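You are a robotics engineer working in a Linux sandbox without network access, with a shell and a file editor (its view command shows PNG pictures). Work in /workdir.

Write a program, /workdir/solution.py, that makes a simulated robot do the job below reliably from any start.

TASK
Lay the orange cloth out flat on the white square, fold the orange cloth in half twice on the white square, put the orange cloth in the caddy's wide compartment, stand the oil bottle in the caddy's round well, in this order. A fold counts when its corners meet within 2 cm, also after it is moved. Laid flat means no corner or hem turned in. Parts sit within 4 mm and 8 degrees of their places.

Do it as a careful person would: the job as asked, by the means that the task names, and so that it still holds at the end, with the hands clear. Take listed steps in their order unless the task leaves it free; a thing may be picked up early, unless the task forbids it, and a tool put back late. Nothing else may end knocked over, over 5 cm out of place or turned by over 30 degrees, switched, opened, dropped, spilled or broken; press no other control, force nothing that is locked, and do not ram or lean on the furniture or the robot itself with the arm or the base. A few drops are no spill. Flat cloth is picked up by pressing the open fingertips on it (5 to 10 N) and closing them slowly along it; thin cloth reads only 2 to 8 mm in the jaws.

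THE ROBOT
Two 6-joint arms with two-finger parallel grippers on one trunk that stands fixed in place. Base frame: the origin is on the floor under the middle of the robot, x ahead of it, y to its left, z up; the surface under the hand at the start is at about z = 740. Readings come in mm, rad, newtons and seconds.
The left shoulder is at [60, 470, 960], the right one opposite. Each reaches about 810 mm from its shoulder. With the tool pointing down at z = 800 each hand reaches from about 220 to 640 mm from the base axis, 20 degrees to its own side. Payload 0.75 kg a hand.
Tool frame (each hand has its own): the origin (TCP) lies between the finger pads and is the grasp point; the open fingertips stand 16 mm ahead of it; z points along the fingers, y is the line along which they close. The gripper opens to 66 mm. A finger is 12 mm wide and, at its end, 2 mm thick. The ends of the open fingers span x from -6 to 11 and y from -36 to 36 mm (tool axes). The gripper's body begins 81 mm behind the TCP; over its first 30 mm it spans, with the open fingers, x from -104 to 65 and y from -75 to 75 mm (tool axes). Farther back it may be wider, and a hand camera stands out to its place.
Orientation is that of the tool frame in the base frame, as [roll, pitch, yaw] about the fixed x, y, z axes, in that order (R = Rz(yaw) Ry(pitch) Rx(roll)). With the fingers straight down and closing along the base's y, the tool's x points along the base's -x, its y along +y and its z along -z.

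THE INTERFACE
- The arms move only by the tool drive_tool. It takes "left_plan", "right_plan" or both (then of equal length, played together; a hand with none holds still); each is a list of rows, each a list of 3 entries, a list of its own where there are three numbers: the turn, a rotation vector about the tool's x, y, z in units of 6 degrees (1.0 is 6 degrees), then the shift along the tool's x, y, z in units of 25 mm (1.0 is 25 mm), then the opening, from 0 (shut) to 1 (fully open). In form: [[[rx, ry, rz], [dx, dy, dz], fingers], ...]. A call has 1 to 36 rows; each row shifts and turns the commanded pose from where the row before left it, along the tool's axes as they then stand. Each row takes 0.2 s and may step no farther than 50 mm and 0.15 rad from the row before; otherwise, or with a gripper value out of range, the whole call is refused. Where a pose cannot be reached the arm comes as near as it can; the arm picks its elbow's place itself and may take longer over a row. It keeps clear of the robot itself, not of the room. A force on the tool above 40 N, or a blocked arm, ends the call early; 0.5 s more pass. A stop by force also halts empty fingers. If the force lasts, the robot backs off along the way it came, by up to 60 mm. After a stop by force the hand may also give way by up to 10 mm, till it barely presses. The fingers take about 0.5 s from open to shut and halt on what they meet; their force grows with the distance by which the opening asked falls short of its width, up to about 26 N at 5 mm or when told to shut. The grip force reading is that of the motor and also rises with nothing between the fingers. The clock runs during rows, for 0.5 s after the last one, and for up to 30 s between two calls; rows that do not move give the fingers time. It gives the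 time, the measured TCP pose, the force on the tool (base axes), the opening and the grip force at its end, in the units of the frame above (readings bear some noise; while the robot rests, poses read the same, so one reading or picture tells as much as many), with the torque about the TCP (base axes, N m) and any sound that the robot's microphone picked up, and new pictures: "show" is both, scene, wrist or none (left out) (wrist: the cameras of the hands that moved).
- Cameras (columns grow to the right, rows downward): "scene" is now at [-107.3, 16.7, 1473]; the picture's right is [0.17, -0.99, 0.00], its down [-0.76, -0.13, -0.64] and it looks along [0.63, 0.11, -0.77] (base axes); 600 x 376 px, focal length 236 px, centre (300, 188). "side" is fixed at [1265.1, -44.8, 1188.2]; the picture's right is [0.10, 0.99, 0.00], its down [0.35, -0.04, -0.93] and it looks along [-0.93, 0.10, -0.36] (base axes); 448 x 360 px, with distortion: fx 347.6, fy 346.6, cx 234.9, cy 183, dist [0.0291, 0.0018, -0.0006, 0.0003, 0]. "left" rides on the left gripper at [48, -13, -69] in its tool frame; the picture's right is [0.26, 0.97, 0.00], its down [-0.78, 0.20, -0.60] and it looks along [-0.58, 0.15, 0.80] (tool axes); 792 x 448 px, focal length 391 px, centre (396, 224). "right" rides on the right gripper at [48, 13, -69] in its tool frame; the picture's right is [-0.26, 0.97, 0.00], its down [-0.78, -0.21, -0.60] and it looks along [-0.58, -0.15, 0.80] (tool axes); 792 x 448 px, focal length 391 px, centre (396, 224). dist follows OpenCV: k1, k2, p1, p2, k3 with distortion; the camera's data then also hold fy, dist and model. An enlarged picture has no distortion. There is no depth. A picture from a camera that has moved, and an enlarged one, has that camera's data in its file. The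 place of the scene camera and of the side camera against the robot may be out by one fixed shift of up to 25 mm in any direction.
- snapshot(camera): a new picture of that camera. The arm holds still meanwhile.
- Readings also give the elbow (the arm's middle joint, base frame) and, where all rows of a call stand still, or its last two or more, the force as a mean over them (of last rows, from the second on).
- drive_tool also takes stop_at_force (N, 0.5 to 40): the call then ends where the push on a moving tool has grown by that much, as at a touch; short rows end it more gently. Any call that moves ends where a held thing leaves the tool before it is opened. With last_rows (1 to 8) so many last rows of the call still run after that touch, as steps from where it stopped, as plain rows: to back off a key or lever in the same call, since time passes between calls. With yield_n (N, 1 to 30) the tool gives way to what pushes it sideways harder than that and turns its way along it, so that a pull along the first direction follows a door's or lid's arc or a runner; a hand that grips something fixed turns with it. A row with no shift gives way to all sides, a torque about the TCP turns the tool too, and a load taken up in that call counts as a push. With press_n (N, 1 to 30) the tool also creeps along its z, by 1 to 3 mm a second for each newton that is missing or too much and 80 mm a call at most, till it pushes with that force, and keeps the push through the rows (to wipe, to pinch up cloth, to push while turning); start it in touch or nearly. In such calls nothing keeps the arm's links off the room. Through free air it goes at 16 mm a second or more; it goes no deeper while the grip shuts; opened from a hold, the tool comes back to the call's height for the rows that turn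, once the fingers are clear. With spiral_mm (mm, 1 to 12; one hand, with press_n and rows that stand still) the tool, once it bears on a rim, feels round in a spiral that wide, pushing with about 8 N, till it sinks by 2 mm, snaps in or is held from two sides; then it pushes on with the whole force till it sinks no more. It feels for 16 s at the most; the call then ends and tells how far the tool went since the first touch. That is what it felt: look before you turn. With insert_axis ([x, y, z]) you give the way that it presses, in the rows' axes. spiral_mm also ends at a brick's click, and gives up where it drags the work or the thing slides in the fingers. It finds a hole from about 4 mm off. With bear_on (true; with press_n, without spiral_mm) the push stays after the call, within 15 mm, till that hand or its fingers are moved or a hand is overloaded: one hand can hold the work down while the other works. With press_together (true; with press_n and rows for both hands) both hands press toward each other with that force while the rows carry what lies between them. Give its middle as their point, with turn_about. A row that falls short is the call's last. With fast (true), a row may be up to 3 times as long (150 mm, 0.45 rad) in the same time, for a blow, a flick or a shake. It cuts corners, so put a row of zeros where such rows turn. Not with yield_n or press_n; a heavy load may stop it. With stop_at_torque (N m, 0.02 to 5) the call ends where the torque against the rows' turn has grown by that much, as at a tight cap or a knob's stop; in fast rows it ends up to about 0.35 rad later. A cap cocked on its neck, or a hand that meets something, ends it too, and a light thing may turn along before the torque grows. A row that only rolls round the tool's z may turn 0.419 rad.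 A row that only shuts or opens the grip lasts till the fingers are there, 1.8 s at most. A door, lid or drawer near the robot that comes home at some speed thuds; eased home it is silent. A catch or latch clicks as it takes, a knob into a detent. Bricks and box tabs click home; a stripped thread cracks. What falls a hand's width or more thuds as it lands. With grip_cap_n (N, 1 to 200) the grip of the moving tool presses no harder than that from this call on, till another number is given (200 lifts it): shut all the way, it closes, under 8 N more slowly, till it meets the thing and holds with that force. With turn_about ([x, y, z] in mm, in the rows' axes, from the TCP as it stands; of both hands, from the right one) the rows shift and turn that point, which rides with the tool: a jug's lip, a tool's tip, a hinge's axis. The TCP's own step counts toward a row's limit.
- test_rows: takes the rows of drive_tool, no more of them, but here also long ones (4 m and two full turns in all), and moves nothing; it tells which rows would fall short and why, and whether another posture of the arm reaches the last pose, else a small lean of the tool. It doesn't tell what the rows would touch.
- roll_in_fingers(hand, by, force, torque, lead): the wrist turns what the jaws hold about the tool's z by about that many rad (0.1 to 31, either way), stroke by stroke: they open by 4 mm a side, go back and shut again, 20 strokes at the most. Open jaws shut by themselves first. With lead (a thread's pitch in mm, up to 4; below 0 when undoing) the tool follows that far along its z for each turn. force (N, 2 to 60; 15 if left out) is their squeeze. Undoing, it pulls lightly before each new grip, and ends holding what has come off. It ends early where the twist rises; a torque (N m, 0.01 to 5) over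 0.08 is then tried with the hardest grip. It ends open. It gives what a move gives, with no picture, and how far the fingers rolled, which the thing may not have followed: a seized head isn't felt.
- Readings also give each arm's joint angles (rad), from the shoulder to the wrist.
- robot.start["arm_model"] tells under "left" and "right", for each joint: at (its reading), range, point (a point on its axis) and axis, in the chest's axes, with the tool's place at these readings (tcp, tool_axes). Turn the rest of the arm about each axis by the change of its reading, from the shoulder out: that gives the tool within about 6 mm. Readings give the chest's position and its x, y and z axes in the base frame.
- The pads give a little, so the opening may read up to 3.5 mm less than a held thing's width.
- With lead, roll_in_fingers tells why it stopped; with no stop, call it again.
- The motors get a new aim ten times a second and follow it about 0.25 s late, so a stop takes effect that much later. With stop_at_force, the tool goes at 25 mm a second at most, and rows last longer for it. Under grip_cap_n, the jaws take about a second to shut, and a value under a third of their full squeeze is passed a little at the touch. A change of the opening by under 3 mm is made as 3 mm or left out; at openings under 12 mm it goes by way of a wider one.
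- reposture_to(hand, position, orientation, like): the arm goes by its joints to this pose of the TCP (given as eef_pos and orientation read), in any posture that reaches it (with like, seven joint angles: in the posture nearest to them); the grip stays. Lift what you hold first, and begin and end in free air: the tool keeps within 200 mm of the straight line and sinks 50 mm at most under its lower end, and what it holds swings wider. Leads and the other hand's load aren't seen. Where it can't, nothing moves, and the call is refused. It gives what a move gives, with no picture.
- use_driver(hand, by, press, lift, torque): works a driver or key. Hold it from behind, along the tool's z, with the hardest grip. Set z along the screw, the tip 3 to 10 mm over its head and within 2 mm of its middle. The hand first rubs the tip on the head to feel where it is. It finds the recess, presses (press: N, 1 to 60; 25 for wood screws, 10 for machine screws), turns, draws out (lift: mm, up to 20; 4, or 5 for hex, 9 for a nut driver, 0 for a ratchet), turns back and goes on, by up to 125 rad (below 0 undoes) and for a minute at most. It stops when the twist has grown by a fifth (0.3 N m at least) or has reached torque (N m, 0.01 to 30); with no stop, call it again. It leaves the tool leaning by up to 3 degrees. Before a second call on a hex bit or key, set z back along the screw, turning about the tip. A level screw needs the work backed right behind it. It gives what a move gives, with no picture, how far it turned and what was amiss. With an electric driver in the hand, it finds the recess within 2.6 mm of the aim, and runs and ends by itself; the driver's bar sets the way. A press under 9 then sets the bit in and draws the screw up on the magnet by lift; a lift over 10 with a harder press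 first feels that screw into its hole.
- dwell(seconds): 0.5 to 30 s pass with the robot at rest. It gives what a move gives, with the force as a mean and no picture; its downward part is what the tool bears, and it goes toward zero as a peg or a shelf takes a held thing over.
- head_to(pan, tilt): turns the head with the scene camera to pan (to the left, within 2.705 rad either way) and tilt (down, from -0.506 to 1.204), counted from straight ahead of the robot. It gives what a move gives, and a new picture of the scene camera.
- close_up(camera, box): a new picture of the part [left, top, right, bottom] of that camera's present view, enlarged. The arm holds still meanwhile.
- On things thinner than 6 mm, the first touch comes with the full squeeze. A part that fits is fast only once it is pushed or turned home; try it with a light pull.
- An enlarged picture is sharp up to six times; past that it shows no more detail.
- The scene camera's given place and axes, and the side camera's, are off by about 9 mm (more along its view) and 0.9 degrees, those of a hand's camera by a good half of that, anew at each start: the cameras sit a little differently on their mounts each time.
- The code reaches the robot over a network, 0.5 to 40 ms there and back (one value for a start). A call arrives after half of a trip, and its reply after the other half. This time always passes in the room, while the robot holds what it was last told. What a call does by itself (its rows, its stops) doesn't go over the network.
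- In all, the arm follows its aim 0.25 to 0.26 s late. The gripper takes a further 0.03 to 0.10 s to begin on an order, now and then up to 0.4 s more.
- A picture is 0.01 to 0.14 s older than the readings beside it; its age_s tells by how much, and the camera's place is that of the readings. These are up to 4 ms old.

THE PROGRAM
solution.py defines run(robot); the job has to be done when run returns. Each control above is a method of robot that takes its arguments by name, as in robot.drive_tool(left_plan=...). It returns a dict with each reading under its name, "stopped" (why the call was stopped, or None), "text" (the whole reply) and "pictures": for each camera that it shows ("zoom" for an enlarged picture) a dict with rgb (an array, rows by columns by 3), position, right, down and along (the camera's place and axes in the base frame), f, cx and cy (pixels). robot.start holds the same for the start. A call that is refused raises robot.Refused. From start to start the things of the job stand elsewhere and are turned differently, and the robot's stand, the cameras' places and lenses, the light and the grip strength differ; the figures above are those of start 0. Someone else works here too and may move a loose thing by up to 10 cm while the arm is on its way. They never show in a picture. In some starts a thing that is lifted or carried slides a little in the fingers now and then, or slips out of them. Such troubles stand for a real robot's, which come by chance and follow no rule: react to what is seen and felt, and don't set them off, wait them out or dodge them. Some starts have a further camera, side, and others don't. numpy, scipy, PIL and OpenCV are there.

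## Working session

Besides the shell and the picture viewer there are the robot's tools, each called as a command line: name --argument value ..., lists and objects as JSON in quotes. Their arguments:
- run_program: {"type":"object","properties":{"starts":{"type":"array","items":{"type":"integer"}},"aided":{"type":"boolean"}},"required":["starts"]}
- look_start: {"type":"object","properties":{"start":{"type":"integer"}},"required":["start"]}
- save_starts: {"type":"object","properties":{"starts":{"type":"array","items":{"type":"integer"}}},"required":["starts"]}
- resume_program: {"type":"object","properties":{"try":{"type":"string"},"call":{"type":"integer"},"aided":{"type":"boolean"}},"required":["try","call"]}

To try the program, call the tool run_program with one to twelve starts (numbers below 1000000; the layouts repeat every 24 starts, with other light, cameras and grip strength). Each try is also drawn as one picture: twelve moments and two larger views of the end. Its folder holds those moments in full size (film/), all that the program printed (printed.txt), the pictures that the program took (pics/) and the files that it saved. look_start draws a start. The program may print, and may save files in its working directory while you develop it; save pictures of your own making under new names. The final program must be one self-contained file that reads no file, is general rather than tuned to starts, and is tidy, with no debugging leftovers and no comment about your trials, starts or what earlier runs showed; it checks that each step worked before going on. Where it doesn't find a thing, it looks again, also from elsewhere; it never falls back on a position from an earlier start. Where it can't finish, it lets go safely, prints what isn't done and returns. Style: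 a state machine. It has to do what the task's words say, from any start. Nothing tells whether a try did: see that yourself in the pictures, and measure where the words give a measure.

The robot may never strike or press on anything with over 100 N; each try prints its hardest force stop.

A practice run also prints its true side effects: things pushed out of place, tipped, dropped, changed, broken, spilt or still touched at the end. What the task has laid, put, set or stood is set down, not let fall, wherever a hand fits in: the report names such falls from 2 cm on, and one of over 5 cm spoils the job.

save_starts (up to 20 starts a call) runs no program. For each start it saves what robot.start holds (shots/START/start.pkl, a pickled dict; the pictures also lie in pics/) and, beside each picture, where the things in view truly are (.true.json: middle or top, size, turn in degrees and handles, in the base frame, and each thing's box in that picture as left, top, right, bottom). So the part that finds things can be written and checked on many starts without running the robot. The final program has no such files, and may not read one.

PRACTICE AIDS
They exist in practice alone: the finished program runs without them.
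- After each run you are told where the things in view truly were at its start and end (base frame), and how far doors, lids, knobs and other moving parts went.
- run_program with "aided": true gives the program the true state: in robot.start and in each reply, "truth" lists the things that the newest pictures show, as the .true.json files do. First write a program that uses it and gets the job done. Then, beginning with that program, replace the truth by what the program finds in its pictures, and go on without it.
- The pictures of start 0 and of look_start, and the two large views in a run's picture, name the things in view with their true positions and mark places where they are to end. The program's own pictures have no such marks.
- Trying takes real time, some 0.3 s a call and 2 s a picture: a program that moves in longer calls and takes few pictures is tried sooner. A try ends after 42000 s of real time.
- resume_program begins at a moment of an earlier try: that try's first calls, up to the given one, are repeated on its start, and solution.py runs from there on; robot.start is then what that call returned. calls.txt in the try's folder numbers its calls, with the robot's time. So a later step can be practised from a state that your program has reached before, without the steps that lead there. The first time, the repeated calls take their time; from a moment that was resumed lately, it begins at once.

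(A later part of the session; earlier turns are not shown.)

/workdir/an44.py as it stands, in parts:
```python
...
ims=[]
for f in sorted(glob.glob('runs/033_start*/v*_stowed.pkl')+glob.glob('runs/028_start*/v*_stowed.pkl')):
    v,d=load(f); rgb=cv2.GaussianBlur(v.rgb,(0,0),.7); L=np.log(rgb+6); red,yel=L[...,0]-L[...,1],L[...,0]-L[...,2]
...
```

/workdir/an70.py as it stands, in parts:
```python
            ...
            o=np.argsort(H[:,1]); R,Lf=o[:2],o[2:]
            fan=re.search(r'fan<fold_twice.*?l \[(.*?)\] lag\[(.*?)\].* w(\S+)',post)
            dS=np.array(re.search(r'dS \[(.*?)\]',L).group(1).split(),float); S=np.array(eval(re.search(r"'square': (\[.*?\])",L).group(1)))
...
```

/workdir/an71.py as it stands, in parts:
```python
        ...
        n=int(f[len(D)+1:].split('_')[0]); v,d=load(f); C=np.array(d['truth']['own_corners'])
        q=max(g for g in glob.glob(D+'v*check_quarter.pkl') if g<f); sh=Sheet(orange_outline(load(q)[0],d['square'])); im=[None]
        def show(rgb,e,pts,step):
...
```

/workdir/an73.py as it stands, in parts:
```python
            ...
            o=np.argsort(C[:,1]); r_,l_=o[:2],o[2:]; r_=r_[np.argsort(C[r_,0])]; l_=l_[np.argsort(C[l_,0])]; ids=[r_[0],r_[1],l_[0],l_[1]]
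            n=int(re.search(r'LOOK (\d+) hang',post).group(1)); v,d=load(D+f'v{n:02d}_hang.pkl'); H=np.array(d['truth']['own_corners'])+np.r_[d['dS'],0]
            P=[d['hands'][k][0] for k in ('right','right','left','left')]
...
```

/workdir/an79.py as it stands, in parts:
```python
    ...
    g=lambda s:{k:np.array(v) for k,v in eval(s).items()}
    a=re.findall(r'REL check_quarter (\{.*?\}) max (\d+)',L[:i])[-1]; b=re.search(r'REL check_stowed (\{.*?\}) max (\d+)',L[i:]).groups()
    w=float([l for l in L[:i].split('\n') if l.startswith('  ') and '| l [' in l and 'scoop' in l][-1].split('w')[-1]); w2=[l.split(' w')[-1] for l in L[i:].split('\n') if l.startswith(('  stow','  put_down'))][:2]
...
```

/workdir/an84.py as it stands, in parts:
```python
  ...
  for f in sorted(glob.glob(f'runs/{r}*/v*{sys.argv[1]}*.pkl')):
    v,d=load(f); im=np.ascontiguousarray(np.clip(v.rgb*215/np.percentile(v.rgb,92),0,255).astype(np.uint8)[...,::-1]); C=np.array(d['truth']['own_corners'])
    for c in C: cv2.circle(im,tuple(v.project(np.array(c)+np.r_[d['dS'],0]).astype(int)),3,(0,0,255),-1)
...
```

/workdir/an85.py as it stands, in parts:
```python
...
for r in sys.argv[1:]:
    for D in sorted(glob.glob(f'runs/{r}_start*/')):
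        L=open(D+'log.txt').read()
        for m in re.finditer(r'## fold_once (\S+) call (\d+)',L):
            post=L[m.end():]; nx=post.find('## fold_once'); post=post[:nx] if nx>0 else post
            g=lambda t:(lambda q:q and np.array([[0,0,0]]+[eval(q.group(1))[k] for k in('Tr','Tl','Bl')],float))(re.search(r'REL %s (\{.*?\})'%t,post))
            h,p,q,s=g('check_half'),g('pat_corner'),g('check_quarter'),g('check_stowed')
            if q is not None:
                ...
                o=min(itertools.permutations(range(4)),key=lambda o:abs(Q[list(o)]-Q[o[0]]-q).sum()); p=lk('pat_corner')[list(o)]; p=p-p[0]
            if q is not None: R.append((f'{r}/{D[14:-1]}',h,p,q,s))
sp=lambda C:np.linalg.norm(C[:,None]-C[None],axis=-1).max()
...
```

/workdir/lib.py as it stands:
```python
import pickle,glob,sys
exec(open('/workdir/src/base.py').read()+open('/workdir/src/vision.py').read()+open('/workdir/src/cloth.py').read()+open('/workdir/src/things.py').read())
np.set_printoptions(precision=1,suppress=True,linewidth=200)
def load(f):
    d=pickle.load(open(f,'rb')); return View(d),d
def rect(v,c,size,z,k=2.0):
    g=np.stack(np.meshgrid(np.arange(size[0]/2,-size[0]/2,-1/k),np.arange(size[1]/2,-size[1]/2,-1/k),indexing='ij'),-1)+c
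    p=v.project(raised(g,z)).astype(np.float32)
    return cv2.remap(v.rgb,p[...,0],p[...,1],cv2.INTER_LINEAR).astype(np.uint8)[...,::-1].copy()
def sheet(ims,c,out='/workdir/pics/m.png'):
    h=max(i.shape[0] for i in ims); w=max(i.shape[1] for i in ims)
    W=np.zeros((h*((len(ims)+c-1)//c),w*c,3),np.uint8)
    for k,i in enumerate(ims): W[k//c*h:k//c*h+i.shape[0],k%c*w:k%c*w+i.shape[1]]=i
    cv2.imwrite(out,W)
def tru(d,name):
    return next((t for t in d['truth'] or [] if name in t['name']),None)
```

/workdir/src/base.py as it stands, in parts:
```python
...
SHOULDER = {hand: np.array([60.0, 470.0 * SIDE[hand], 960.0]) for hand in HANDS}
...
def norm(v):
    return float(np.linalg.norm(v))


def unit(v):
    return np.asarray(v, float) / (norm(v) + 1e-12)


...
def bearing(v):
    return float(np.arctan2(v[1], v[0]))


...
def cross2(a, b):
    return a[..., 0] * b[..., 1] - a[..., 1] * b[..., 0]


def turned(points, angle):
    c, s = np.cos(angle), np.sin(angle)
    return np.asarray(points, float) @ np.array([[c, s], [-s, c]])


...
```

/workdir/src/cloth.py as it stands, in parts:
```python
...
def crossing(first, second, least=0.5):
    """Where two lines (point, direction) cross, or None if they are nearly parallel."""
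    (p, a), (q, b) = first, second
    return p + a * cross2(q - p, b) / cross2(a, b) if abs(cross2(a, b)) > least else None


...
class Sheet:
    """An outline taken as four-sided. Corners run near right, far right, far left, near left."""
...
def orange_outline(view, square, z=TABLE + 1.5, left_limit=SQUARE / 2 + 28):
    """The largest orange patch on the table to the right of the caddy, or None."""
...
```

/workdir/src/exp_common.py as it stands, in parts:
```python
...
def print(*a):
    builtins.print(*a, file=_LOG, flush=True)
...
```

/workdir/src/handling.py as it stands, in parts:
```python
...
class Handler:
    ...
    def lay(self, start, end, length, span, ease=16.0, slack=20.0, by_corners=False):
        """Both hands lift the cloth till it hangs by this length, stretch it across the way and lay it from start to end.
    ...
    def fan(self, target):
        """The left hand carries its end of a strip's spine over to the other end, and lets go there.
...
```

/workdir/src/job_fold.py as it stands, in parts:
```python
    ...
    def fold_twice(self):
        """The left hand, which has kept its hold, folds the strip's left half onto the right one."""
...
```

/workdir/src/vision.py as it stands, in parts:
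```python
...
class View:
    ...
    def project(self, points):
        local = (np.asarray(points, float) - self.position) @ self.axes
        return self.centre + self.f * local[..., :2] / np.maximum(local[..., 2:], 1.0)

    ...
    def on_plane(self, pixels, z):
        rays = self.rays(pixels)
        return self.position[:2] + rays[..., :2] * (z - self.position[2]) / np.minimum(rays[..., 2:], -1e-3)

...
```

```bash
cd /workdir && cat >> an85.py <<'E'
f=lambda v:'(%3d,%3d,%2d)'%tuple(v)
for n,h,p,q,s in sorted(R,key=lambda r:r[3][2,1]-r[3][3,1]):
    if h is None or sp(q)>45: continue
    L=h[2]-h[3]
    print(n,'R',f(h[1]),'L',f(L),'len %d'%h[3,1],'| Tr',f(q[1]),'Tl',f(q[2]),'Bl',f(q[3]),'d %3d eff %3d'%(q[2,1]-q[3,1],q[2,1]-q[3,1]+L[1]),'sp %d'%sp(q),'' if s is None else '> %d'%sp(s))
E
python3 an85.py 061 062 063 064 | tail -n +23
```

```text
6: 0.67/0.62  0.67/0.63  0.67/0.64  0.65/0.64  0.63/0.62  
061/66 R (  5,  4, 1) L (  2,  6, 0) len 295 | Tr (  5,  4, 1) Tl ( -6, -2, 9) Bl ( -3, 26, 9) d -28 eff -22 sp 28 > 31
061/68 R (-10, 11,23) L ( 17, 17, 2) len 284 | Tr ( -1,  2, 7) Tl ( -6,-11, 4) Bl (-10, 16, 8) d -27 eff -10 sp 27 > 22
064/82 R (  2, -1, 2) L (  6,  3,11) len 309 | Tr (  2, -1, 1) Tl ( -7, -8, 6) Bl ( -2, 12,11) d -20 eff -17 sp 21 
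064/82 R (  5,  3,10) L (  2,  4, 3) len 295 | Tr (  7,  2, 5) Tl ( -1,-12, 7) Bl (  0,  8,10) d -20 eff -16 sp 20 
062/80 R (  6, 18,17) L (  0,  8,10) len 316 | Tr (  9, 21, 6) Tl ( 18, -3, 7) Bl ( 26, 15,14) d -18 eff -10 sp 33 
063/79 R (  4,  3, 7) L (  2,  8, 8) len 309 | Tr (  3,  2, 6) Tl ( -9,-20, 0) Bl ( -1, -3, 9) d -17 eff  -9 sp 25 
063/80 R ( 31, -7, 9) L ( 23,-12, 3) len 316 | Tr ( 30,-11, 7) Tl (  3,-20, 0) Bl ( 30, -4, 5) d -16 eff -28 sp 32 
062/78 R ( 15,  9,10) L (  3,  4, 8) len 314 | Tr ( 17,  7, 0) Tl ( 15,  4, 3) Bl ( 18, 17,11) d -13 eff  -9 sp 27 
063/72 R (  3,  2, 0) L (  4,  7, 1) len 285 | Tr (  4,  2, 0) Tl ( -6, -8, 6) Bl ( -4,  5, 7) d -13 eff  -6 sp 15 > 12
063/74 R ( 11,  9, 8) L (  2,  6, 6) len 316 | Tr (  9,  5, 3) Tl (  5, -4, 3) Bl ( 13,  9, 6) d -13 eff  -7 sp 16 > 26
061/70 R ( -9, 11, 5) L (  2, -6,18) len 315 | Tr ( -7,  8,11) Tl ( 26, 14, 0) Bl ( 28, 26, 9) d -12 eff -18 sp 39 
062/73 R (  3,  4, 4) L ( 10,  5, 7) len 310 | Tr (  2,  2, 1) Tl (  1,-12, 4) Bl ( -4,  0, 9) d -12 eff  -7 sp 14 > 12
062/79 R (  3,  5, 1) L (  3,  3,14) len 313 | Tr (  3,  5, 1) Tl ( -5,-13, 0) Bl (  0, -1,10) d -12 eff  -9 sp 19 
063/82 R (  3,  3, 1) L (  4, -2, 2) len 316 | Tr (  2,  2, 1) Tl ( -3, -3,11) Bl (  4,  9,10) d -12 eff -14 sp 14 > 22
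063/80 R (  3, 13,-2) L ( 21, 12, 1) len 285 | Tr ( -4,  3, 1) Tl (  6,  1, 2) Bl (  4, 12,13) d -11 eff   1 sp 18 
061/61 R (  0,  4,13) L (  3, -3, 3) len 318 | Tr (  1,  2, 2) Tl ( -8,-15, 5) Bl (  0, -5, 8) d -10 eff -13 sp 19 
061/69 R (  5,  4, 0) L (  3,  8, 5) len 302 | Tr (  2,  3, 0) Tl ( -8, -9,-4) Bl (  0,  1, 5) d -10 eff  -2 sp 16 > 13
064/77 R (  4,  4, 1) L (  6, -2, 0) len 296 | Tr (  1,  2, 1) Tl ( -3, -8, 4) Bl (  0,  2, 4) d -10 eff -12 sp 11 > 7
063/81 R (  4,  2, 5) L (  2,  4, 2) len 312 | Tr (  2, -1, 2) Tl ( -7,-18, 0) Bl ( -4, -9, 3) d  -9 eff  -5 sp 19 > 15
064/76 R (  3,  7, 2) L (  8,  1, 1) len 296 | Tr (  2,  2, 1) Tl ( -4,-15, 1) Bl ( -2, -6, 3) d  -9 eff  -8 sp 18 > 27
064/83 R ( -1,  0, 2) L (  3, -3, 7) len 316 | Tr (  1, -1, 1) Tl (-18,-16, 0) Bl (-11, -7, 5) d  -9 eff -12 sp 24 > 21
063/75 R (  0,  9,12) L (  4,  4, 9) len 295 | Tr ( -3, -2, 3) Tl (  5, -9, 4) Bl (  5, -1,14) d  -8 eff  -4 sp 14 > 15
063/83 R (  1,  1, 1) L (  4, -2,13) len 316 | Tr (  2,  1, 1) Tl ( -4, -8, 2) Bl ( -4,  0, 7) d  -8 eff -10 sp 10 > 8
061/65 R (  7,  2, 3) L ( 10,  2,-6) len 293 | Tr (  6,  0, 2) Tl ( -2, -5,12) Bl ( -3,  2,12) d  -7 eff  -5 sp 13 > 14
062/77 R (  2, -2,10) L (  8, -3, 8) len 294 | Tr (  2, -3, 6) Tl ( -6, -7, 3) Bl ( -1,  0, 7) d  -7 eff -10 sp 9 > 9
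064/73 R ( -6,  9,16) L (  4,  0,10) len 316 | Tr ( -1,  2, 2) Tl ( -4,-18, 0) Bl (  0,-11, 8) d  -7 eff  -7 sp 20 > 15
064/74 R (  4,  1, 3) L (  3,  0, 4) len 314 | Tr (  1, -1, 1) Tl ( -3,-12, 6) Bl (  0, -5, 9) d  -7 eff  -7 sp 13 > 10
061/60 R (  4,  5, 2) L (  0, -3,10) len 317 | Tr (  3,  3, 1) Tl ( -6, -2, 2) Bl ( -2,  3, 7) d  -5 eff  -8 sp 10 
061/67 R (  8,  4, 6) L (  1,  1,13) len 296 | Tr (  5,  0, 2) Tl (  5,  0, 4) Bl (  9,  5, 7) d  -5 eff  -4 sp 12 
062/78 R (  7,  5,12) L ( -2,  0, 9) len 294 | Tr (  6,  0, 3) Tl (  6,  4, 6) Bl ( 12,  8, 6) d  -4 eff  -4 sp 15 
063/76 R (  4,  2, 0) L (  9,  0, 2) len 297 | Tr (  5,  1, 1) Tl (  0, -9, 3) Bl (  0, -5, 5) d  -4 eff  -4 sp 11 > 7
063/78 R ( 18,-15, 0) L (  5, -1, 3) len 300 | Tr ( 17,-15, 0) Tl (  9,-19, 2) Bl ( 15,-15, 5) d  -4 eff  -5 sp 22 > 6
061/61 R (  4,  9,15) L (  1,  1, 9) len 287 | Tr (  1, -1, 2) Tl (  7, -3, 3) Bl ( 10,  0,11) d  -3 eff  -2 sp 14 > 16
062/74 R ( 11, -4, 1) L (  0, -3,12) len 291 | Tr (  9, -3, 0) Tl (  4,  1, 3) Bl (  9,  4,16) d  -3 eff  -6 sp 18 
064/81 R ( -1,  4, 9) L (  5, -2, 2) len 318 | Tr (  0,  1, 2) Tl ( -3,-13, 3) Bl ( -1,-10, 8) d  -3 eff  -5 sp 14 > 13
062/75 R (  4, -4, 2) L (  8, -2,-1) len 312 | Tr (  0, -4, 1) Tl ( -1,-13, 1) Bl (  1,-11, 3) d  -2 eff  -4 sp 13 > 9
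064/80 R ( -1,  2,10) L (  2, -7, 0) len 310 | Tr (  1, -3, 4) Tl (-11,-14, 3) Bl ( -5,-12, 3) d  -2 eff  -9 sp 18 > 82
061/63 R (  8, -4, 3) L (  5, -4,-1) len 312 | Tr (  3, -4, 2) Tl ( -2, -7, 3) Bl (  3, -6, 4) d  -1 eff  -5 sp 7 
061/66 R (  0, -3, 1) L (  8, -7, 4) len 295 | Tr (  0, -6, 0) Tl ( -9, -5, 7) Bl ( -3, -4, 9) d  -1 eff  -8 sp 12 
063/73 R ( 16,-15, 2) L (  6, -2, 3) len 299 | Tr ( 13,-17, 0) Tl ( 11,-27, 2) Bl ( 15,-26, 7) d  -1 eff  -3 sp 30 > 10
063/77 R (  3,  2, 5) L (  4, -3, 4) len 296 | Tr (  3,  1, 1) Tl ( -4,  1, 5) Bl ( -2,  2, 6) d  -1 eff  -4 sp 8 > 9
061/64 R ( -1, -2, 0) L (  1, -6, 1) len 294 | Tr ( -1, -4, 0) Tl ( -2, -1,11) Bl (  0, -1,13) d   0 eff  -6 sp 13 > 15
062/79 R (  5, -3, 3) L (  2, -7,17) len 310 | Tr (  3, -1, 1) Tl ( -4, -8, 0) Bl (  0, -8, 7) d   0 eff  -7 sp 10 > 9
064/72 R (  1,  5,12) L (-12,-13,17) len 296 | Tr (  0,  0, 5) Tl ( -2, -1, 6) Bl (  2, -1, 7) d   0 eff -13 sp 7 > 8
061/63 R ( 15,-11,28) L ( -9,-15,20) len 282 | Tr ( 20,-16, 3) Tl ( 15,-18, 4) Bl ( 16,-19, 7) d   1 eff -14 sp 25 > 7
061/64 R (-15,-10,-2) L (  5, -8, 0) len 294 | Tr (-11, -9,-1) Tl (  8,  2, 5) Bl ( 11,  0, 7) d   2 eff  -6 sp 25 
061/69 R (  2, -4, 7) L (  3, -5, 6) len 309 | Tr (  1, -6, 3) Tl (  2, -8, 4) Bl (  5,-10, 9) d   2 eff  -3 sp 14 
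061/70 R (  2,  6,18) L ( 15, -6, 2) len 296 | Tr ( -2,  0,14) Tl (-10, -2, 8) Bl (-11, -4,11) d   2 eff  -4 sp 16 
064/75 R (  2, -3, 7) L (  1, -6, 3) len 294 | Tr (  1, -5, 2) Tl (  2, -2, 6) Bl (  6, -5, 8) d   3 eff  -3 sp 11 > 13
061/67 R (  4, -4, 3) L (  1, -6,10) len 296 | Tr (  2, -4, 3) Tl (  3,  4, 3) Bl (  5,  0, 8) d   4 eff  -2 sp 9 > 10
061/71 R (  0, -4,11) L (  2,-10, 6) len 315 | Tr ( -2, -5, 2) Tl ( -4,  8, 9) Bl ( -2,  3,11) d   5 eff  -5 sp 14 
064/80 R (  1, -3, 1) L (  0, -9,11) len 297 | Tr (  0, -6, 0) Tl (  2, 10, 4) Bl (  4,  3,15) d   7 eff  -2 sp 17 
064/78 R ( -1,  1, 8) L ( -5, -4,18) len 292 | Tr ( -3, -7, 3) Tl (  0, 10, 4) Bl (  1,  1,11) d   9 eff   5 sp 17 > 14
061/62 R (  0, -3,16) L (  0,-11,13) len 314 | Tr ( -2, -6, 9) Tl ( -5,  2, 6) Bl ( -2, -8,15) d  10 eff  -1 sp 17 
062/81 R ( -9,-19,-3) L (  4,-12, 1) len 286 | Tr (-10,-14,-4) Tl (  8, 10, 2) Bl (  8,  0, 7) d  10 eff  -2 sp 30 
061/62 R (  6,  5, 7) L (  2, -1, 2) len 316 | Tr (  1,  3, 4) Tl (-11,  6, 4) Bl ( -4, -5, 5) d  11 eff  10 sp 13 
062/82 R (  7,-17, 0) L ( 26,-38, 6) len 305 | Tr (  7,-17, 0) Tl (-13, -3, 5) Bl (-17,-16,14) d  13 eff -25 sp 27 
064/79 R (  3, -3, 8) L ( -3, -5, 6) len 314 | Tr (  1, -5, 2) Tl (-11,  8, 3) Bl (  2, -7, 4) d  15 eff  10 sp 19 > 18
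061/60 R (  4, -4, 2) L ( -5,-13,15) len 316 | Tr (  2, -4, 3) Tl (-20,  8, 3) Bl ( -6, -8, 5) d  16 eff   3 sp 25 
061/71 R (-18,-17,-7) L ( -1,-20,12) len 313 | Tr (-19,-16,-8) Tl (  1, 20,-6) Bl (  8,  3, 1) d  17 eff  -3 sp 41 
062/72 R (  3, -9, 4) L ( 10,-14, 6) len 311 | Tr ( -3,-13, 4) Tl (-24,-10, 3) Bl (-20,-30, 0) d  20 eff   6 sp 36 
063/79 R (  2, -4, 1) L ( 18, -5, 1) len 311 | Tr (  1, -4, 2) Tl (-10, 10, 8) Bl (-14,-16, 0) d  26 eff  21 sp 27 > 20
```

```bash
cd /workdir && cat > an86.py <<'E'
# fan: common offset of the top half against observables
from lib import *
import re,itertools
R=[]
for r in sys.argv[1:]:
    for D in sorted(glob.glob(f'runs/{r}_start*/')):
        L=open(D+'log.txt').read()
        for m in re.finditer(r'## fold_once (\S+) call (\d+)',L):
            post=L[m.end():]; nx=post.find('## fold_once'); post=post[:nx] if nx>0 else post
            q=re.search(r'REL check_quarter (\{.*?\})',post); fan=re.search(r'fan<fold_twice.*?l \[(.*?)\] lag\[(.*?)\]',post)
            if not q or not fan: continue
            q=np.array([[0,0,0]]+[eval(q.group(1))[k] for k in('Tr','Tl','Bl')],float)
            lk=lambda t:re.search(r'LOOK (\d+) %s [^\[]*(\[\[.*?\]\])'%t,post)
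            Q=np.array(eval(lk('check_quarter').group(2)),float); o=list(min(itertools.permutations(range(4)),key=lambda o:abs(Q[list(o)]-Q[o[0]]-q).sum()))
            v,d=load(D+'v%02d_check_half.pkl'%int(lk('check_half').group(1))); dS=np.r_[d['dS'],0]
            H=np.array(d['truth']['own_corners'])[o]+dS; P=np.array(eval(lk('pat_corner').group(2)),float)[o]+dS
            out=orange_outline(v,d['square']); sh=Sheet(out); v2,d2=load(D+'v%02d_pat_corner.pkl'%int(lk('pat_corner').group(1)))
            pin=eval(re.search(r'PINCH (\[.*\])',post).group(1))
            pd=re.search(r'put_down<lay.*?r \[(.*?)\]',post)
            R.append(dict(n=f'{r}/{D[14:-1]}',H=H,P=P,Q=Q[o]+dS,hand=d['hands']['left'][0],axes=d['hands']['left'][1],w=d['hands']['left'][2],end=np.array(fan.group(1).split(),float),lag=np.array(fan.group(2).split(),float),cs=sh.corners,pts=out.points,S=d['square'],pin=pin,rend=np.array(pd.group(1).split(),float),qpts=orange_outline(v2,d['square']).points,f=D+'v%02d_check_half.pkl'%int(lk('check_half').group(1))))
pickle.dump(R,open('fans.pkl','wb')); print(len(R))
E
python3 an86.py 059 060 061 062 063 064 2>&1 | tail -3 || true; python3 an86.py 057 060 061 062 063 064
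```

```text
    L=open(D+'log.txt').read()
      ~~~~^^^^^^^^^^^^^
FileNotFoundError: [Errno 2] No such file or directory: 'runs/059_start48/log.txt'Traceback (most recent call last):
  File "/workdir/an86.py", line 16, in <module>
    H=np.array(d['truth']['own_corners'])[o]+dS; P=np.array(eval(lk('pat_corner').group(2)),float)[o]+dS
                                                                 ^^^^^^^^^^^^^^^^^^^^^^
AttributeError: 'NoneType' object has no attribute 'group'
```

```bash
cd /workdir && python3 an86.py 060 061 062 063 064 && cat > an87.py <<'E'
from lib import *
R=pickle.load(open('fans.pkl','rb'))
rows=[]
for r in R:
    H,P=r['H'],r['P']; 
    if max(norm(a-b) for a in P for b in P)>36: continue
    c=(P[2:].mean(0)-P[:2].mean(0))[:2]
    h,e=r['hand'][:2],r['end'][:2]; u=unit(e-h); mid=(h+e)/2
    refl=lambda p:p-2*((p-mid)@u)*u
    pt=refl(H[2:,:2].mean(0))-H[:2,:2].mean(0); pv=refl(r['cs'][2])-r['cs'][1]
    mv=P[:2].mean(0)[:2]-H[:2].mean(0)[:2]
    rows.append((r['n'],c,pt,pv,mv,r['S'],H[3,1]-H[0,1],r['w'],r['lag']))
rows.sort(key=lambda r:r[1][1])
for n,c,pt,pv,mv,S,l,w,lag in rows: print(n,'c',c.round(),'truth',pt.round(),'vis',pv.round(),'res',(c-pt).round(),'bottom moved',mv.round(),S.round(-1),int(l),w,lag[:2].round())
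A=np.array([r[1:5] for r in rows]); print(A.mean(0),A.std(0)); print('res truth',(A[:,0]-A[:,1]).std(0),'res vis',(A[:,0]-A[:,2]).std(0))
for k in (0,1): print(np.corrcoef(A[:,:,k].T).round(2)*100)
E
python3 an87.py
```

```text
76
063/73 c [  6. -17.] truth [  5. -19.] vis [ -1. -11.] res [1. 2.] bottom moved [-9. -5.] [490.  10.] 299 2.2 [0. 0.]
064/73 c [ -2. -14.] truth [  0. -16.] vis [  5. -25.] res [-2.  2.] bottom moved [-1. -5.] [490.  10.] 316 2.1 [ 0. -1.]
062/72 c [-20. -12.] truth [-10. -18.] vis [ -5. -38.] res [-10.   6.] bottom moved [-3. -3.] [450.  60.] 311 2.9 [ 1. -0.]
063/79 c [ -7. -11.] truth [ 0. -6.] vis [ -4. -16.] res [-7. -5.] bottom moved [-2. -0.] [440.  60.] 309 2.9 [-0.  1.]
064/76 c [ -4. -11.] truth [ -4. -17.] vis [-4.  1.] res [0. 6.] bottom moved [-1. -2.] [450.  10.] 296 2.9 [0. 2.]
064/80 c [ -9. -11.] truth [ -5. -15.] vis [ -5. -14.] res [-4.  4.] bottom moved [ 2. -4.] [400.  10.] 310 2.6 [-1.  1.]
064/81 c [ -2. -11.] truth [ -4. -10.] vis [ 1. -5.] res [ 1. -1.] bottom moved [-3. -2.] [550.  60.] 318 2.6 [ 0. -1.]
063/81 c [ -6. -10.] truth [ -6. -11.] vis [ -1. -14.] res [-0.  1.] bottom moved [-2. -2.] [550.  60.] 312 2.9 [1. 1.]
064/83 c [-14. -10.] truth [-4.  2.] vis [ 0. 27.] res [-10. -12.] bottom moved [ 2. -0.] [500. -90.] 316 2.7 [0. 1.]
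061/61 c [ -5. -10.] truth [-3. -9.] vis [ 1. -9.] res [-2. -1.] bottom moved [-0. -2.] [550.  10.] 318 2.7 [0. 1.]
061/63 c [  6. -10.] truth [  0. -14.] vis [-15. -16.] res [5. 5.] bottom moved [ 0. -4.] [410.  10.] 282 2.7 [-0.  2.]
062/75 c [-0. -9.] truth [-5. -9.] vis [ 10. -14.] res [4. 0.] bottom moved [-2. -0.] [500.   0.] 312 2.6 [2. 0.]
063/78 c [ 2. -8.] truth [  4. -14.] vis [  0. -18.] res [-2.  6.] bottom moved [-2. -2.] [500.  10.] 300 2.2 [-1. -0.]
062/79 c [-6. -8.] truth [ -1. -10.] vis [ -1. -21.] res [-4.  3.] bottom moved [ 0. -1.] [440.  60.] 313 2.9 [-1.  0.]
063/80 c [ 0. -7.] truth [23.  1.] vis [ 23. -11.] res [-22.  -8.] bottom moved [-12.  -8.] [400.  10.] 316 2.6 [1. 1.]
063/76 c [-3. -6.] truth [ -6. -12.] vis [-7. 12.] res [3. 5.] bottom moved [-1.  0.] [450.  10.] 297 2.9 [-1.  1.]
064/74 c [-2. -6.] truth [  1. -10.] vis [  1. -10.] res [-3.  4.] bottom moved [-4. -4.] [550.  60.] 314 2.7 [ 1. -0.]
060/57 c [-4. -6.] truth [-4. -6.] vis [ 0. 17.] res [0. 1.] bottom moved [-1.  0.] [550.  60.] 297 2.9 [-0.  2.]
062/79 c [-4. -6.] truth [-4. -8.] vis [ -3. -11.] res [-0.  2.] bottom moved [-2. -4.] [440.  60.] 310 2.6 [-2.  4.]
062/73 c [-2. -5.] truth [-4. -7.] vis [ -0. -18.] res [2. 1.] bottom moved [-2. -2.] [500.  10.] 310 2.8 [-1.  1.]
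060/54 c [-10.  -4.] truth [ -8. -15.] vis [ -5. -21.] res [-2. 10.] bottom moved [-4. -3.] [500.  10.] 312 2.8 [-0.  2.]
063/83 c [-6. -4.] truth [-3.  2.] vis [ 8. 23.] res [-2. -6.] bottom moved [-4. -2.] [500. -90.] 316 2.4 [1. 1.]
061/69 c [ 2. -4.] truth [  3. -13.] vis [ -4. -17.] res [-1.  9.] bottom moved [ 0. -6.] [400.  10.] 309 2.8 [ 2. -0.]
061/69 c [-6. -4.] truth [ 0. -9.] vis [ -9. -15.] res [-6.  5.] bottom moved [ 1. -4.] [400.  10.] 302 2.8 [-1.  0.]
063/75 c [ 6. -4.] truth [  0. -10.] vis [ -2. -16.] res [6. 6.] bottom moved [-2. -2.] [500.   0.] 295 2.9 [-0.  0.]
060/58 c [-5. -3.] truth [-3. -5.] vis [-14.  -0.] res [-2.  2.] bottom moved [0. 1.] [600.  10.] 296 2.9 [-1. -0.]
064/82 c [-4. -2.] truth [ 2. -2.] vis [1. 1.] res [-7. -1.] bottom moved [-0.  0.] [600.  10.] 295 2.2 [-1. -1.]
060/49 c [-4. -2.] truth [-4. -8.] vis [-5. 12.] res [-1.  6.] bottom moved [-0. -2.] [500.  10.] 286 2.9 [1. 2.]
061/63 c [-2. -2.] truth [-4. -8.] vis [ -4. -22.] res [2. 6.] bottom moved [-3. -4.] [410.  10.] 312 2.7 [0. 2.]
061/70 c [-9. -2.] truth [ -6. -15.] vis [-30. -15.] res [-3. 14.] bottom moved [ 2. -2.] [500.  10.] 296 2.8 [-2.  2.]
063/72 c [-7. -2.] truth [-3. -4.] vis [-18. -10.] res [-4.  3.] bottom moved [0. 0.] [460.  60.] 285 2.9 [-2.  2.]
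061/66 c [-7. -1.] truth [-6. -1.] vis [-4. 10.] res [-1. -0.] bottom moved [-1. -1.] [600.  10.] 295 2.2 [ 1. -0.]
062/77 c [-4. -1.] truth [ -6. -14.] vis [-6.  6.] res [ 2. 13.] bottom moved [-1. -1.] [500. 110.] 294 2.3 [-0. -0.]
064/77 c [-2. -1.] truth [ 0. -7.] vis [-2. 16.] res [-2.  6.] bottom moved [ 0. -1.] [490. 110.] 296 2.7 [2. 2.]
061/60 c [-6.  0.] truth [-7.  3.] vis [-2. 10.] res [ 1. -3.] bottom moved [-0. -2.] [600.  10.] 317 2.5 [-0.  1.]
061/62 c [-8.  0.] truth [ -3. -12.] vis [ -2. -10.] res [-5. 12.] bottom moved [-2. -2.] [500.  10.] 316 2.7 [-1.  2.]
062/82 c [-20.   0.] truth [-19.   2.] vis [-6.  3.] res [-1. -2.] bottom moved [-2. -0.] [600.  10.] 305 2.2 [-2. -1.]
063/74 c [4. 0.] truth [ 8. -1.] vis [12. -6.] res [-4.  1.] bottom moved [-4. -4.] [550.  60.] 316 2.9 [-1.  2.]
060/48 c [-6.  0.] truth [ -2. -11.] vis [-5.  7.] res [-5. 12.] bottom moved [0. 1.] [460.  60.] 296 2.8 [-2.  3.]
061/62 c [-3.  0.] truth [ 1. -9.] vis [-6. -8.] res [-4.  9.] bottom moved [-2. -3.] [500.  10.] 314 3.0 [1. 0.]
061/65 c [-8.  0.] truth [ -8. -15.] vis [-11.  -2.] res [ 0. 15.] bottom moved [-0. -1.] [500.  20.] 293 2.8 [-3.  1.]
064/72 c [0. 0.] truth [-6. -1.] vis [-1. 10.] res [6. 1.] bottom moved [-2. -2.] [460.  60.] 296 2.6 [1. 0.]
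061/60 c [-11.   2.] truth [-9. -3.] vis [ 2. -5.] res [-2.  5.] bottom moved [ 0. -2.] [600.  10.] 316 2.2 [-0. -2.]
061/61 c [7. 2.] truth [  5. -16.] vis [-20. -12.] res [ 2. 18.] bottom moved [  2. -14.] [550.  10.] 287 3.1 [0. 2.]
061/68 c [-7.  2.] truth [-12.  -8.] vis [-4.  8.] res [ 5. 10.] bottom moved [ 4. -4.] [550.  50.] 284 2.7 [-4.  3.]
063/77 c [-5.  2.] truth [-3. -8.] vis [-6.  8.] res [-2. 10.] bottom moved [-1. -2.] [490. 110.] 296 2.7 [-2.  1.]
063/79 c [-12.   2.] truth [-10. -19.] vis [-14. -21.] res [-2. 21.] bottom moved [-2. -2.] [440.  60.] 311 2.6 [-0.  2.]
064/75 c [2. 2.] truth [-2. -3.] vis [ -2. -13.] res [4. 5.] bottom moved [-2. -2.] [500.   0.] 294 2.6 [0. 1.]
064/82 c [-6.  3.] truth [0. 8.] vis [-2. 17.] res [-7. -5.] bottom moved [-0.  0.] [600.  10.] 309 2.5 [-1.  1.]
061/64 c [-2.  3.] truth [  5. -10.] vis [-2. 11.] res [-6. 13.] bottom moved [-0. -3.] [550.  60.] 294 2.9 [-3. -2.]
063/82 c [-1.  4.] truth [2. 7.] vis [ 3. 12.] res [-3. -3.] bottom moved [-2. -2.] [600.  10.] 316 2.8 [-0.  1.]
060/59 c [0. 4.] truth [10.  8.] vis [ 6. 19.] res [-10.  -4.] bottom moved [ 2. -3.] [500. -90.] 314 2.8 [0. 0.]
064/79 c [-5.  4.] truth [-1. -4.] vis [ 1. -7.] res [-4.  8.] bottom moved [-4. -3.] [440.  60.] 314 2.2 [-0.  2.]
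061/67 c [3. 4.] truth [-2. -2.] vis [ 2. -9.] res [5. 6.] bottom moved [-2. -2.] [500.   0.] 296 2.9 [1. 2.]
060/52 c [1. 5.] truth [ -2. -10.] vis [ 0. -1.] res [ 3. 15.] bottom moved [-1. -2.] [450.  10.] 294 2.7 [1. 1.]
061/64 c [15.  6.] truth [13. -4.] vis [ 6. 19.] res [2. 9.] bottom moved [-10.  -6.] [550.  60.] 294 2.7 [-2. -2.]
061/67 c [1. 6.] truth [-2. -3.] vis [  1. -14.] res [3. 8.] bottom moved [-1. -1.] [500.   0.] 296 2.9 [1. 2.]
063/80 c [6. 7.] truth [-2. -6.] vis [21. -9.] res [ 8. 13.] bottom moved [-2. -6.] [400.  10.] 285 2.6 [-0. -1.]
062/78 c [5. 8.] truth [  7. -10.] vis [-3. 10.] res [-2. 18.] bottom moved [ 2. -6.] [500.  10.] 294 2.9 [ 2. -0.]
062/78 c [6. 8.] truth [ 7. -1.] vis [13. -5.] res [-0. 10.] bottom moved [-4. -4.] [500.  10.] 314 2.2 [1. 2.]
064/78 c [2. 9.] truth [-6. -9.] vis [ -2. -12.] res [ 8. 18.] bottom moved [-5. -4.] [500.  10.] 292 2.2 [-2.  0.]
060/51 c [ 4. 10.] truth [ 8. -9.] vis [-14.   6.] res [-3. 19.] bottom moved [ 9. -5.] [500.   0.] 287 2.7 [-1.  4.]
060/55 c [-4. 10.] truth [-1. -6.] vis [3. 6.] res [-3. 16.] bottom moved [-3. -2.] [440.  60.] 296 2.7 [-0.  2.]
062/74 c [-2. 10.] truth [ 0. -3.] vis [0. 6.] res [-3. 12.] bottom moved [-2. -2.] [550.  60.] 291 2.1 [ 1. -0.]
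061/66 c [-7. 10.] truth [0. 5.] vis [5. 1.] res [-7.  5.] bottom moved [0. 0.] [600.  10.] 295 2.6 [1. 2.]
064/80 c [ 2. 10.] truth [ 4. -2.] vis [14. 10.] res [-2. 12.] bottom moved [-2. -2.] [400.  10.] 297 2.2 [0. 0.]
061/71 c [-3. 12.] truth [4. 2.] vis [-4.  4.] res [-7. 10.] bottom moved [-4. -4.] [590.  20.] 315 2.7 [ 2. -0.]
062/81 c [16. 14.] truth [ 4. -1.] vis [ 3. 28.] res [11. 15.] bottom moved [-11.  -8.] [550.  50.] 286 2.9 [-0.  2.]
[[-2.6 -0.9]
 [-1.1 -6.9]
 [-1.7 -2.7]
 [-1.5 -2.6]] [[ 6.3  6.9]
 [ 6.   6.6]
 [ 8.3 13.8]
 [ 3.1  2.3]]
res truth [5. 7.] res vis [ 8.8 12.5]
[[100.  67.  30. -32.]
 [ 67. 100.  39. -31.]
 [ 30.  39. 100. -51.]
 [-32. -31. -51. 100.]]
[[100.  47.  42. -11.]
 [ 47. 100.  56.  20.]
 [ 42.  56. 100.  14.]
 [-11.  20.  14. 100.]]
```

```bash
cd /workdir && cat > an88.py <<'E'
from lib import *
R=pickle.load(open('fans.pkl','rb'))
X=[];Y=[];N=[]
for r in R:
    H,P=r['H'],r['P']
    if max(norm(a-b) for a in P for b in P)>36 or norm(H[1,:2]-H[0,:2])>14 or norm(H[3,:2]-H[2,:2])>14: continue
    c=(P[2:].mean(0)-P[:2].mean(0))[:2]; cs=r['cs']; h,e,re_=r['hand'][:2],r['end'][:2],r['rend'][:2]
    al=unit(re_-h); edge=crossing((h,al),(cs[0],unit(cs[1]-cs[0]))); st=max(norm(edge-SHOULDER['left'][:2])-707,0)
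    tilt=abs(float(r['pin'][0][2].split()[3])); span=norm(re_-h)
    f=dict(long=float(span>282),stretch=st,tilt=tilt,w=r['w'],span=span-(293 if span>282 else 272),inR=(edge-re_)@al,over=(e-edge)@al,overx=cross2(al,e-edge),side=cs[1,0]-cs[0,0]-(146 if span>282 else 157),
      skR=cross2(unit(cs[1]-cs[0]),turned(al,np.pi/2))*150,yaw=(bearing(al)+np.pi/2)*150,rx=re_[0]-cs[0,0],Sx=r['S'][0]-500,Sy=r['S'][1],
      tL=H[2:,1].mean()-h[1],tR=re_[1]-H[:2,1].mean(),tLx=H[2:,0].mean()-h[0],tRx=H[:2,0].mean()-re_[0],lagx=r['lag'][0],lagy=r['lag'][1])
    X.append(f);Y.append(np.r_[c,(P[2]-P[3])[:2],P[3,2]-P[0,2]]);N.append(r['n'])
Y=np.array(Y); K=list(X[0]); A=np.array([[x[k] for k in K] for x in X]); print(len(Y),Y.mean(0),Y.std(0))
np.set_printoptions(precision=2)
for g in (0,1): m=A[:,0]==g; print('long',g,m.sum(),Y[m].mean(0),Y[m].std(0))
for j,k in enumerate(K):
    Z=np.c_[np.ones(len(A)),A[:,0]]; res=lambda y:y-Z@np.linalg.lstsq(Z,y,rcond=None)[0]
    if j: a=res(A[:,j]); print('%-8s mean %6.1f sd %5.1f'%(k,A[:,j].mean(),a.std()),' corr',np.array([np.corrcoef(a,res(Y[:,i]))[0,1] for i in range(5)]),'slope',np.array([a@res(Y[:,i])/(a@a) for i in range(2)]))
pickle.dump((K,A,Y,N),open('fanreg.pkl','wb'))
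E
python3 an88.py
```

```text
52 [-3.4 -1.1 -3.  -5.7 11. ] [4.2 6.5 2.8 9.9 5.6]
long 0 30 [-2.63  1.73 -2.43 -4.37 11.9 ] [4.49 5.58 2.19 9.73 5.8 ]
long 1 22 [-4.34 -5.   -3.68 -7.41  9.73] [3.53 5.52 3.32 9.85 4.93]
stretch  mean    2.3 sd   8.7  corr [-0.17  0.06 -0.02 -0.2   0.12] slope [-0.08  0.04]
tilt     mean    0.1 sd   0.1  corr [-0.31  0.19 -0.12 -0.24 -0.09] slope [-10.96   9.08]
w        mean    2.7 sd   0.3  corr [ 0.17 -0.18  0.23 -0.21 -0.12] slope [ 2.7  -3.96]
span     mean   -2.9 sd   5.5  corr [ 0.03 -0.15  0.08  0.48  0.08] slope [ 0.02 -0.15]
inR      mean   16.1 sd   3.3  corr [-0.35 -0.07 -0.18 -0.05 -0.06] slope [-0.43 -0.12]
over     mean   -6.9 sd   7.4  corr [ 0.39 -0.23  0.11  0.31  0.08] slope [ 0.22 -0.17]
overx    mean   -2.1 sd   1.2  corr [ 0.32  0.11 -0.12  0.06 -0.04] slope [1.07 0.48]
side     mean   -2.6 sd   4.8  corr [ 0.39 -0.1   0.11 -0.15  0.04] slope [ 0.33 -0.12]
skR      mean    0.5 sd   2.5  corr [ 0.39  0.6  -0.02 -0.11  0.33] slope [0.65 1.33]
yaw      mean    0.2 sd   0.9  corr [-0.09  0.04  0.02 -0.07  0.19] slope [-0.41  0.21]
rx       mean    8.6 sd   3.9  corr [ 0.12  0.2  -0.03  0.02  0.39] slope [0.12 0.29]
Sx       mean    4.6 sd  57.3  corr [-0.15  0.06 -0.06 -0.11 -0.02] slope [-0.01  0.01]
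Sy       mean   22.3 sd  39.9  corr [-0.05 -0.08 -0.15  0.09 -0.15] slope [-0.01 -0.01]
tL       mean    9.9 sd   3.7  corr [-0.44 -0.06 -0.02 -0.26 -0.23] slope [-0.48 -0.1 ]
tR       mean   14.2 sd   4.3  corr [-0.19  0.23 -0.17 -0.05  0.04] slope [-0.19  0.29]
tLx      mean  135.3 sd   3.6  corr [ 0.26 -0.04  0.09 -0.39 -0.15] slope [ 0.3  -0.06]
tRx      mean  134.7 sd   3.9  corr [-0.19 -0.47  0.14 -0.15 -0.49] slope [-0.2  -0.67]
lagx     mean   -0.1 sd   1.2  corr [ 0.32  0.1  -0.13  0.06 -0.04] slope [1.09 0.44]
lagy     mean    0.8 sd   1.1  corr [-0.08  0.04  0.01 -0.08 -0.18] slope [-0.28  0.18]
```

```bash
cd /workdir && cat > an89.py <<'E'
from lib import *
K,A,Y,N=pickle.load(open('fanreg.pkl','rb')); np.set_printoptions(precision=2)
def fit(ks,j):
    Z=np.c_[np.ones(len(A)),A[:,[K.index(k) for k in ks]]]; b=np.linalg.lstsq(Z,Y[:,j],rcond=None)[0]
    Hh=np.diag(Z@np.linalg.pinv(Z)); r=(Y[:,j]-Z@b)/(1-Hh); return b,r.std()
obs=['long','stretch','tilt','w','span','inR','over','side','skR','yaw','rx','Sx','Sy']
for j,name in enumerate(('cx','cy','dx','dy','z')):
    ks=[]; best=Y[:,j].std(); print(name,'sd %.1f'%best)
    while True:
        s,k=min((fit(ks+[k],j)[1],k) for k in obs if k not in ks)
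        if s>best-.1: break
        ks.append(k); best=s; print('   ',ks,fit(ks,j)[0],'loo %.1f'%s)
o=np.argsort(A[:,K.index('skR')])
print(' '.join('%.0f:%.0f%s'%(A[i,K.index('skR')],Y[i,1],'L'*int(A[i,0])) for i in o))
o=np.argsort(A[:,K.index('span')])
print(' '.join('%.0f:%.0f%s'%(A[i,K.index('span')],Y[i,3],'L'*int(A[i,0])) for i in o))
E
python3 an89.py
```

```text
cx sd 4.2
    ['skR'] [-3.71  0.69] loo 4.0
    ['skR', 'over'] [-2.12  0.77  0.24] loo 3.6
cy sd 6.5
    ['skR'] [-1.9   1.52] loo 5.4
    ['skR', 'long'] [ 0.54  1.33 -5.54] loo 4.7
    ['skR', 'long', 'side'] [-0.27  1.43 -5.34 -0.27] loo 4.6
dx sd 2.8
dy sd 9.9
    ['span'] [-3.17  0.86] loo 9.0
z sd 5.6
    ['rx'] [6.43 0.53] loo 5.4
-4:-4 -4:-11 -3:-10L -3:0 -3:-6L -2:-6L -2:-4L -2:-2 -2:-9L -2:-11L -2:-2 -1:-14L -1:-2 -1:-10L -1:0 -1:2 -1:-4 -1:2 -1:-11L -1:-10L -1:0L -1:-4L -0:-4L -0:2 -0:-1 0:-2L 0:4L 0:-1 0:-1 1:10 1:-11L 1:-6 1:0 1:-3 1:12 1:9 2:0L 2:4L 2:5 2:3L 2:8 3:-6 3:2 3:6 3:-8L 4:-5L 4:10 4:4 5:3 6:10 6:4L 7:10
-19:-28 -14:1 -12:-22 -12:-2 -10:-12L -9:-23L -9:-27L -8:-8L -8:0 -8:-11L -7:-13L -7:-14L -7:-11 -7:-8 -7:-4 -6:-8L -6:6 -5:-15L -4:-5L -4:-9 -4:-3L -3:-2 -3:8L -3:10L -3:-10L -3:2 -2:3 -2:-14L -2:-16 -1:-17 -1:-16 -1:-14 -1:-1L -1:-3L -0:6 0:-5L 0:0 0:-15 0:0 1:4L 1:5 1:-6 1:-9 2:8 2:13L 2:-18L 3:-7 4:-8L 6:-4 6:12 8:7 10:9
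```

```bash
cd /workdir && python3 - <<'E'
from lib import *
ims=[]
for D in ('064_start76','064_start80','063_start74','063_start82','064_start75','064_start73','064_start77'):
    fs=sorted(glob.glob(f'runs/{D}/v*.pkl')); k=max(i for i,f in enumerate(fs) if f.endswith('_stowed.pkl') and 'check' not in f)
    q=[f for f in fs[:k] if f.endswith('check_quarter.pkl')][-1]; h=[f for f in fs[:k] if f.endswith('hang.pkl')][-1]
    for f in (q,h,fs[k]):
        v,d=load(f); C=np.array(d['truth']['own_corners'])+np.r_[d['dS'],0]; c=np.median(C,0)[:2]+[-70,75]
        im=rect(v,c,(200,230),748,1.15); im=np.ascontiguousarray(np.clip(im*(200/np.percentile(im,90)),0,255).astype(np.uint8))
        for p in C:
            g=v.on_plane(v.project(p),748); cv2.circle(im,(int((c[1]+115-g[1])*1.15),int((c[0]+100-g[0])*1.15)),2,(255,0,0),-1)
        cv2.putText(im,D[:3]+'/'+D[9:],(2,14),0,.5,(255,0,0),1); ims.append(im)
sheet(ims,6)
E
```

```text
(no output)
```

View /workdir/pics/m.png

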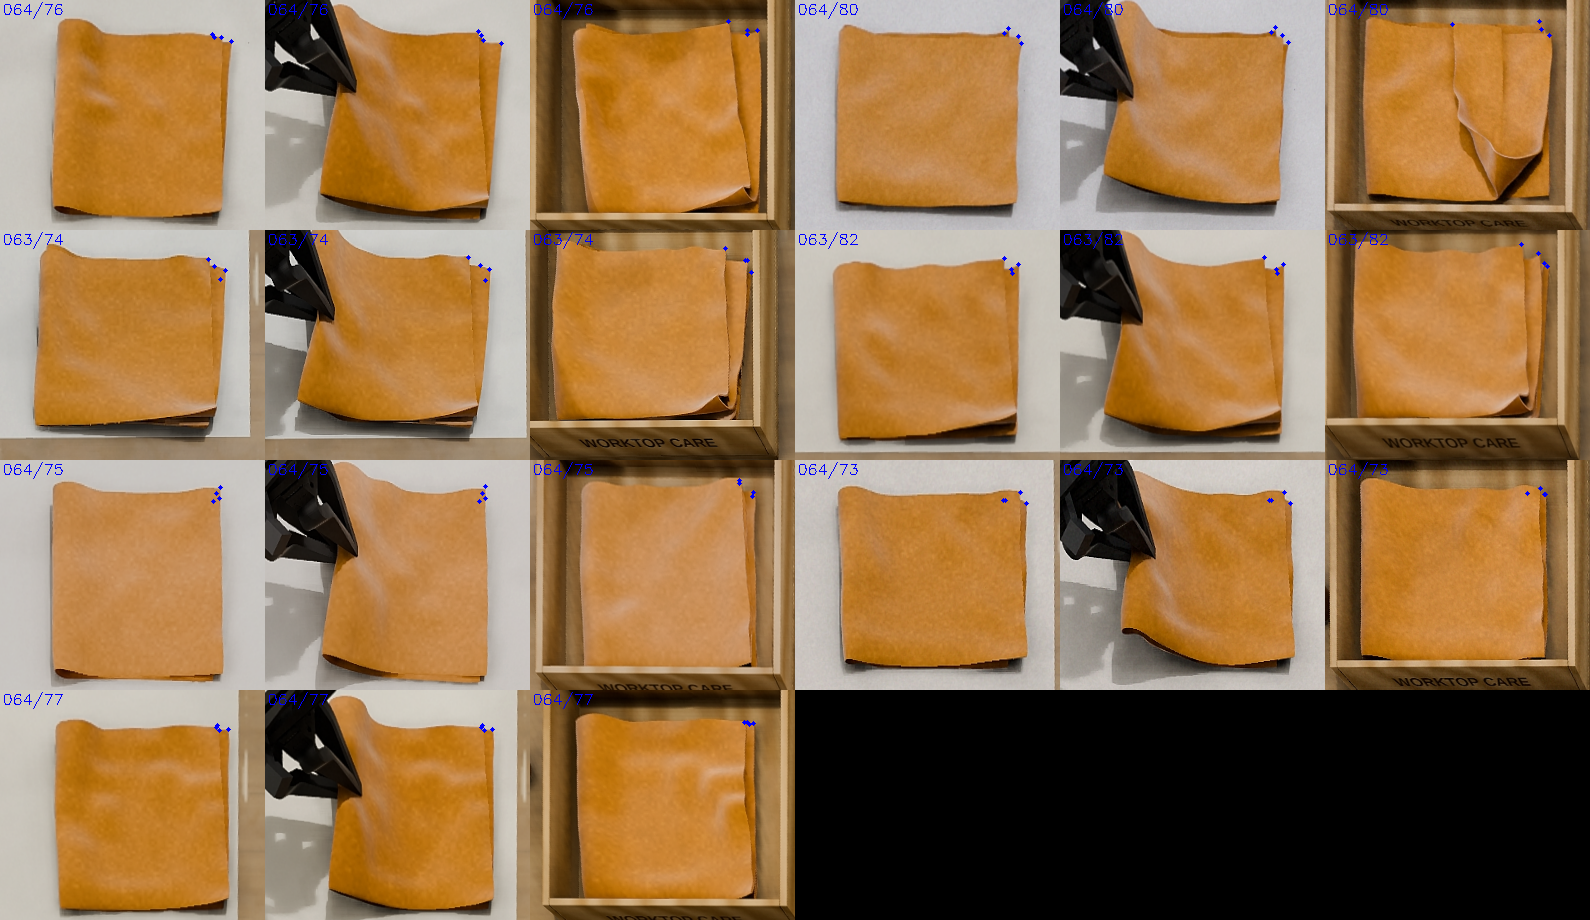

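```bash
cd /workdir && cat > an90.py <<'E'
# stow: y shift of each corner at the lift and in the caddy
import re,glob,sys,numpy as np,itertools
rows=[]
for r in sys.argv[1:]:
  for D in sorted(glob.glob(f'runs/{r}_start*/')):
    L=open(D+'log.txt').read(); i=L.rfind('## stow_cloth')
    if i<0 or 'REL check_stowed' not in L[i:]: continue
    a=re.findall(r'REL check_quarter (\{.*?\}) max (\d+)',L[:i])[-1]; q=np.array([[0,0,0]]+[eval(a[0])[k] for k in('Tr','Tl','Bl')],float)
    lk=lambda t,s:[np.array(eval(x),float) for x in re.findall(r'LOOK \d+ %s [^\[]*(\[\[.*?\]\])'%t,s)]
    Q=lk('check_quarter',L[:i])[-1]; o=list(min(itertools.permutations(range(4)),key=lambda o:abs(Q[list(o)]-Q[o[0]]-q).sum()))
    Hg=lk('hang',L[i:]); E=lk('check_stowed',L[i:])[0][o]; Q=Q[o]
    if not Hg: continue
    Hg=Hg[0][o]; top=re.findall(r'check_quarter .*, (\d+)\.0\) real',L[:i])[-1]
    sc=[l for l in L[:i].split('\n') if l.startswith('  scoop')][-4:]; P=[np.array(re.search(r'l \[(.*?)\]',l).group(1).split(),float) for l in sc]
    w=float(sc[-1].split('w')[-1]); w2=[l.split(' w')[-1] for l in L[i:].split('\n') if l.startswith(('  stow','  put_down'))][:2]
    j=L[:i].rfind('## pat_c'); n=L[j:i].count('## take_spine'); e=(E-E[0])-(Q-Q[0])
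    rows.append((e[3,1],'%s/%s n%d top%d depth%3d rise%3d w%4.1f>%s'%(r,D[14:-1],n,int(top)-740,P[0][1]-P[1][1]-14,P[2][2]-P[1][2],w,w2[-1]),'d0 %3d'%(q[2,1]-q[3,1]),'lift',(Hg-Q)[:,1].astype(int),'end',e[1:,1].astype(int),'x',e[1:,0].astype(int)))
for r in sorted(rows,key=lambda r:r[0]): print(*r[1:])
E
python3 an90.py 060 061 062 063 064
```

```text
Traceback (most recent call last):
  File "/workdir/an90.py", line 15, in <module>
    w=float(sc[-1].split('w')[-1]); w2=[l.split(' w')[-1] for l in L[i:].split('\n') if l.startswith(('  stow','  put_down'))][:2]
            ~~^^^^
IndexError: list index out of range
```

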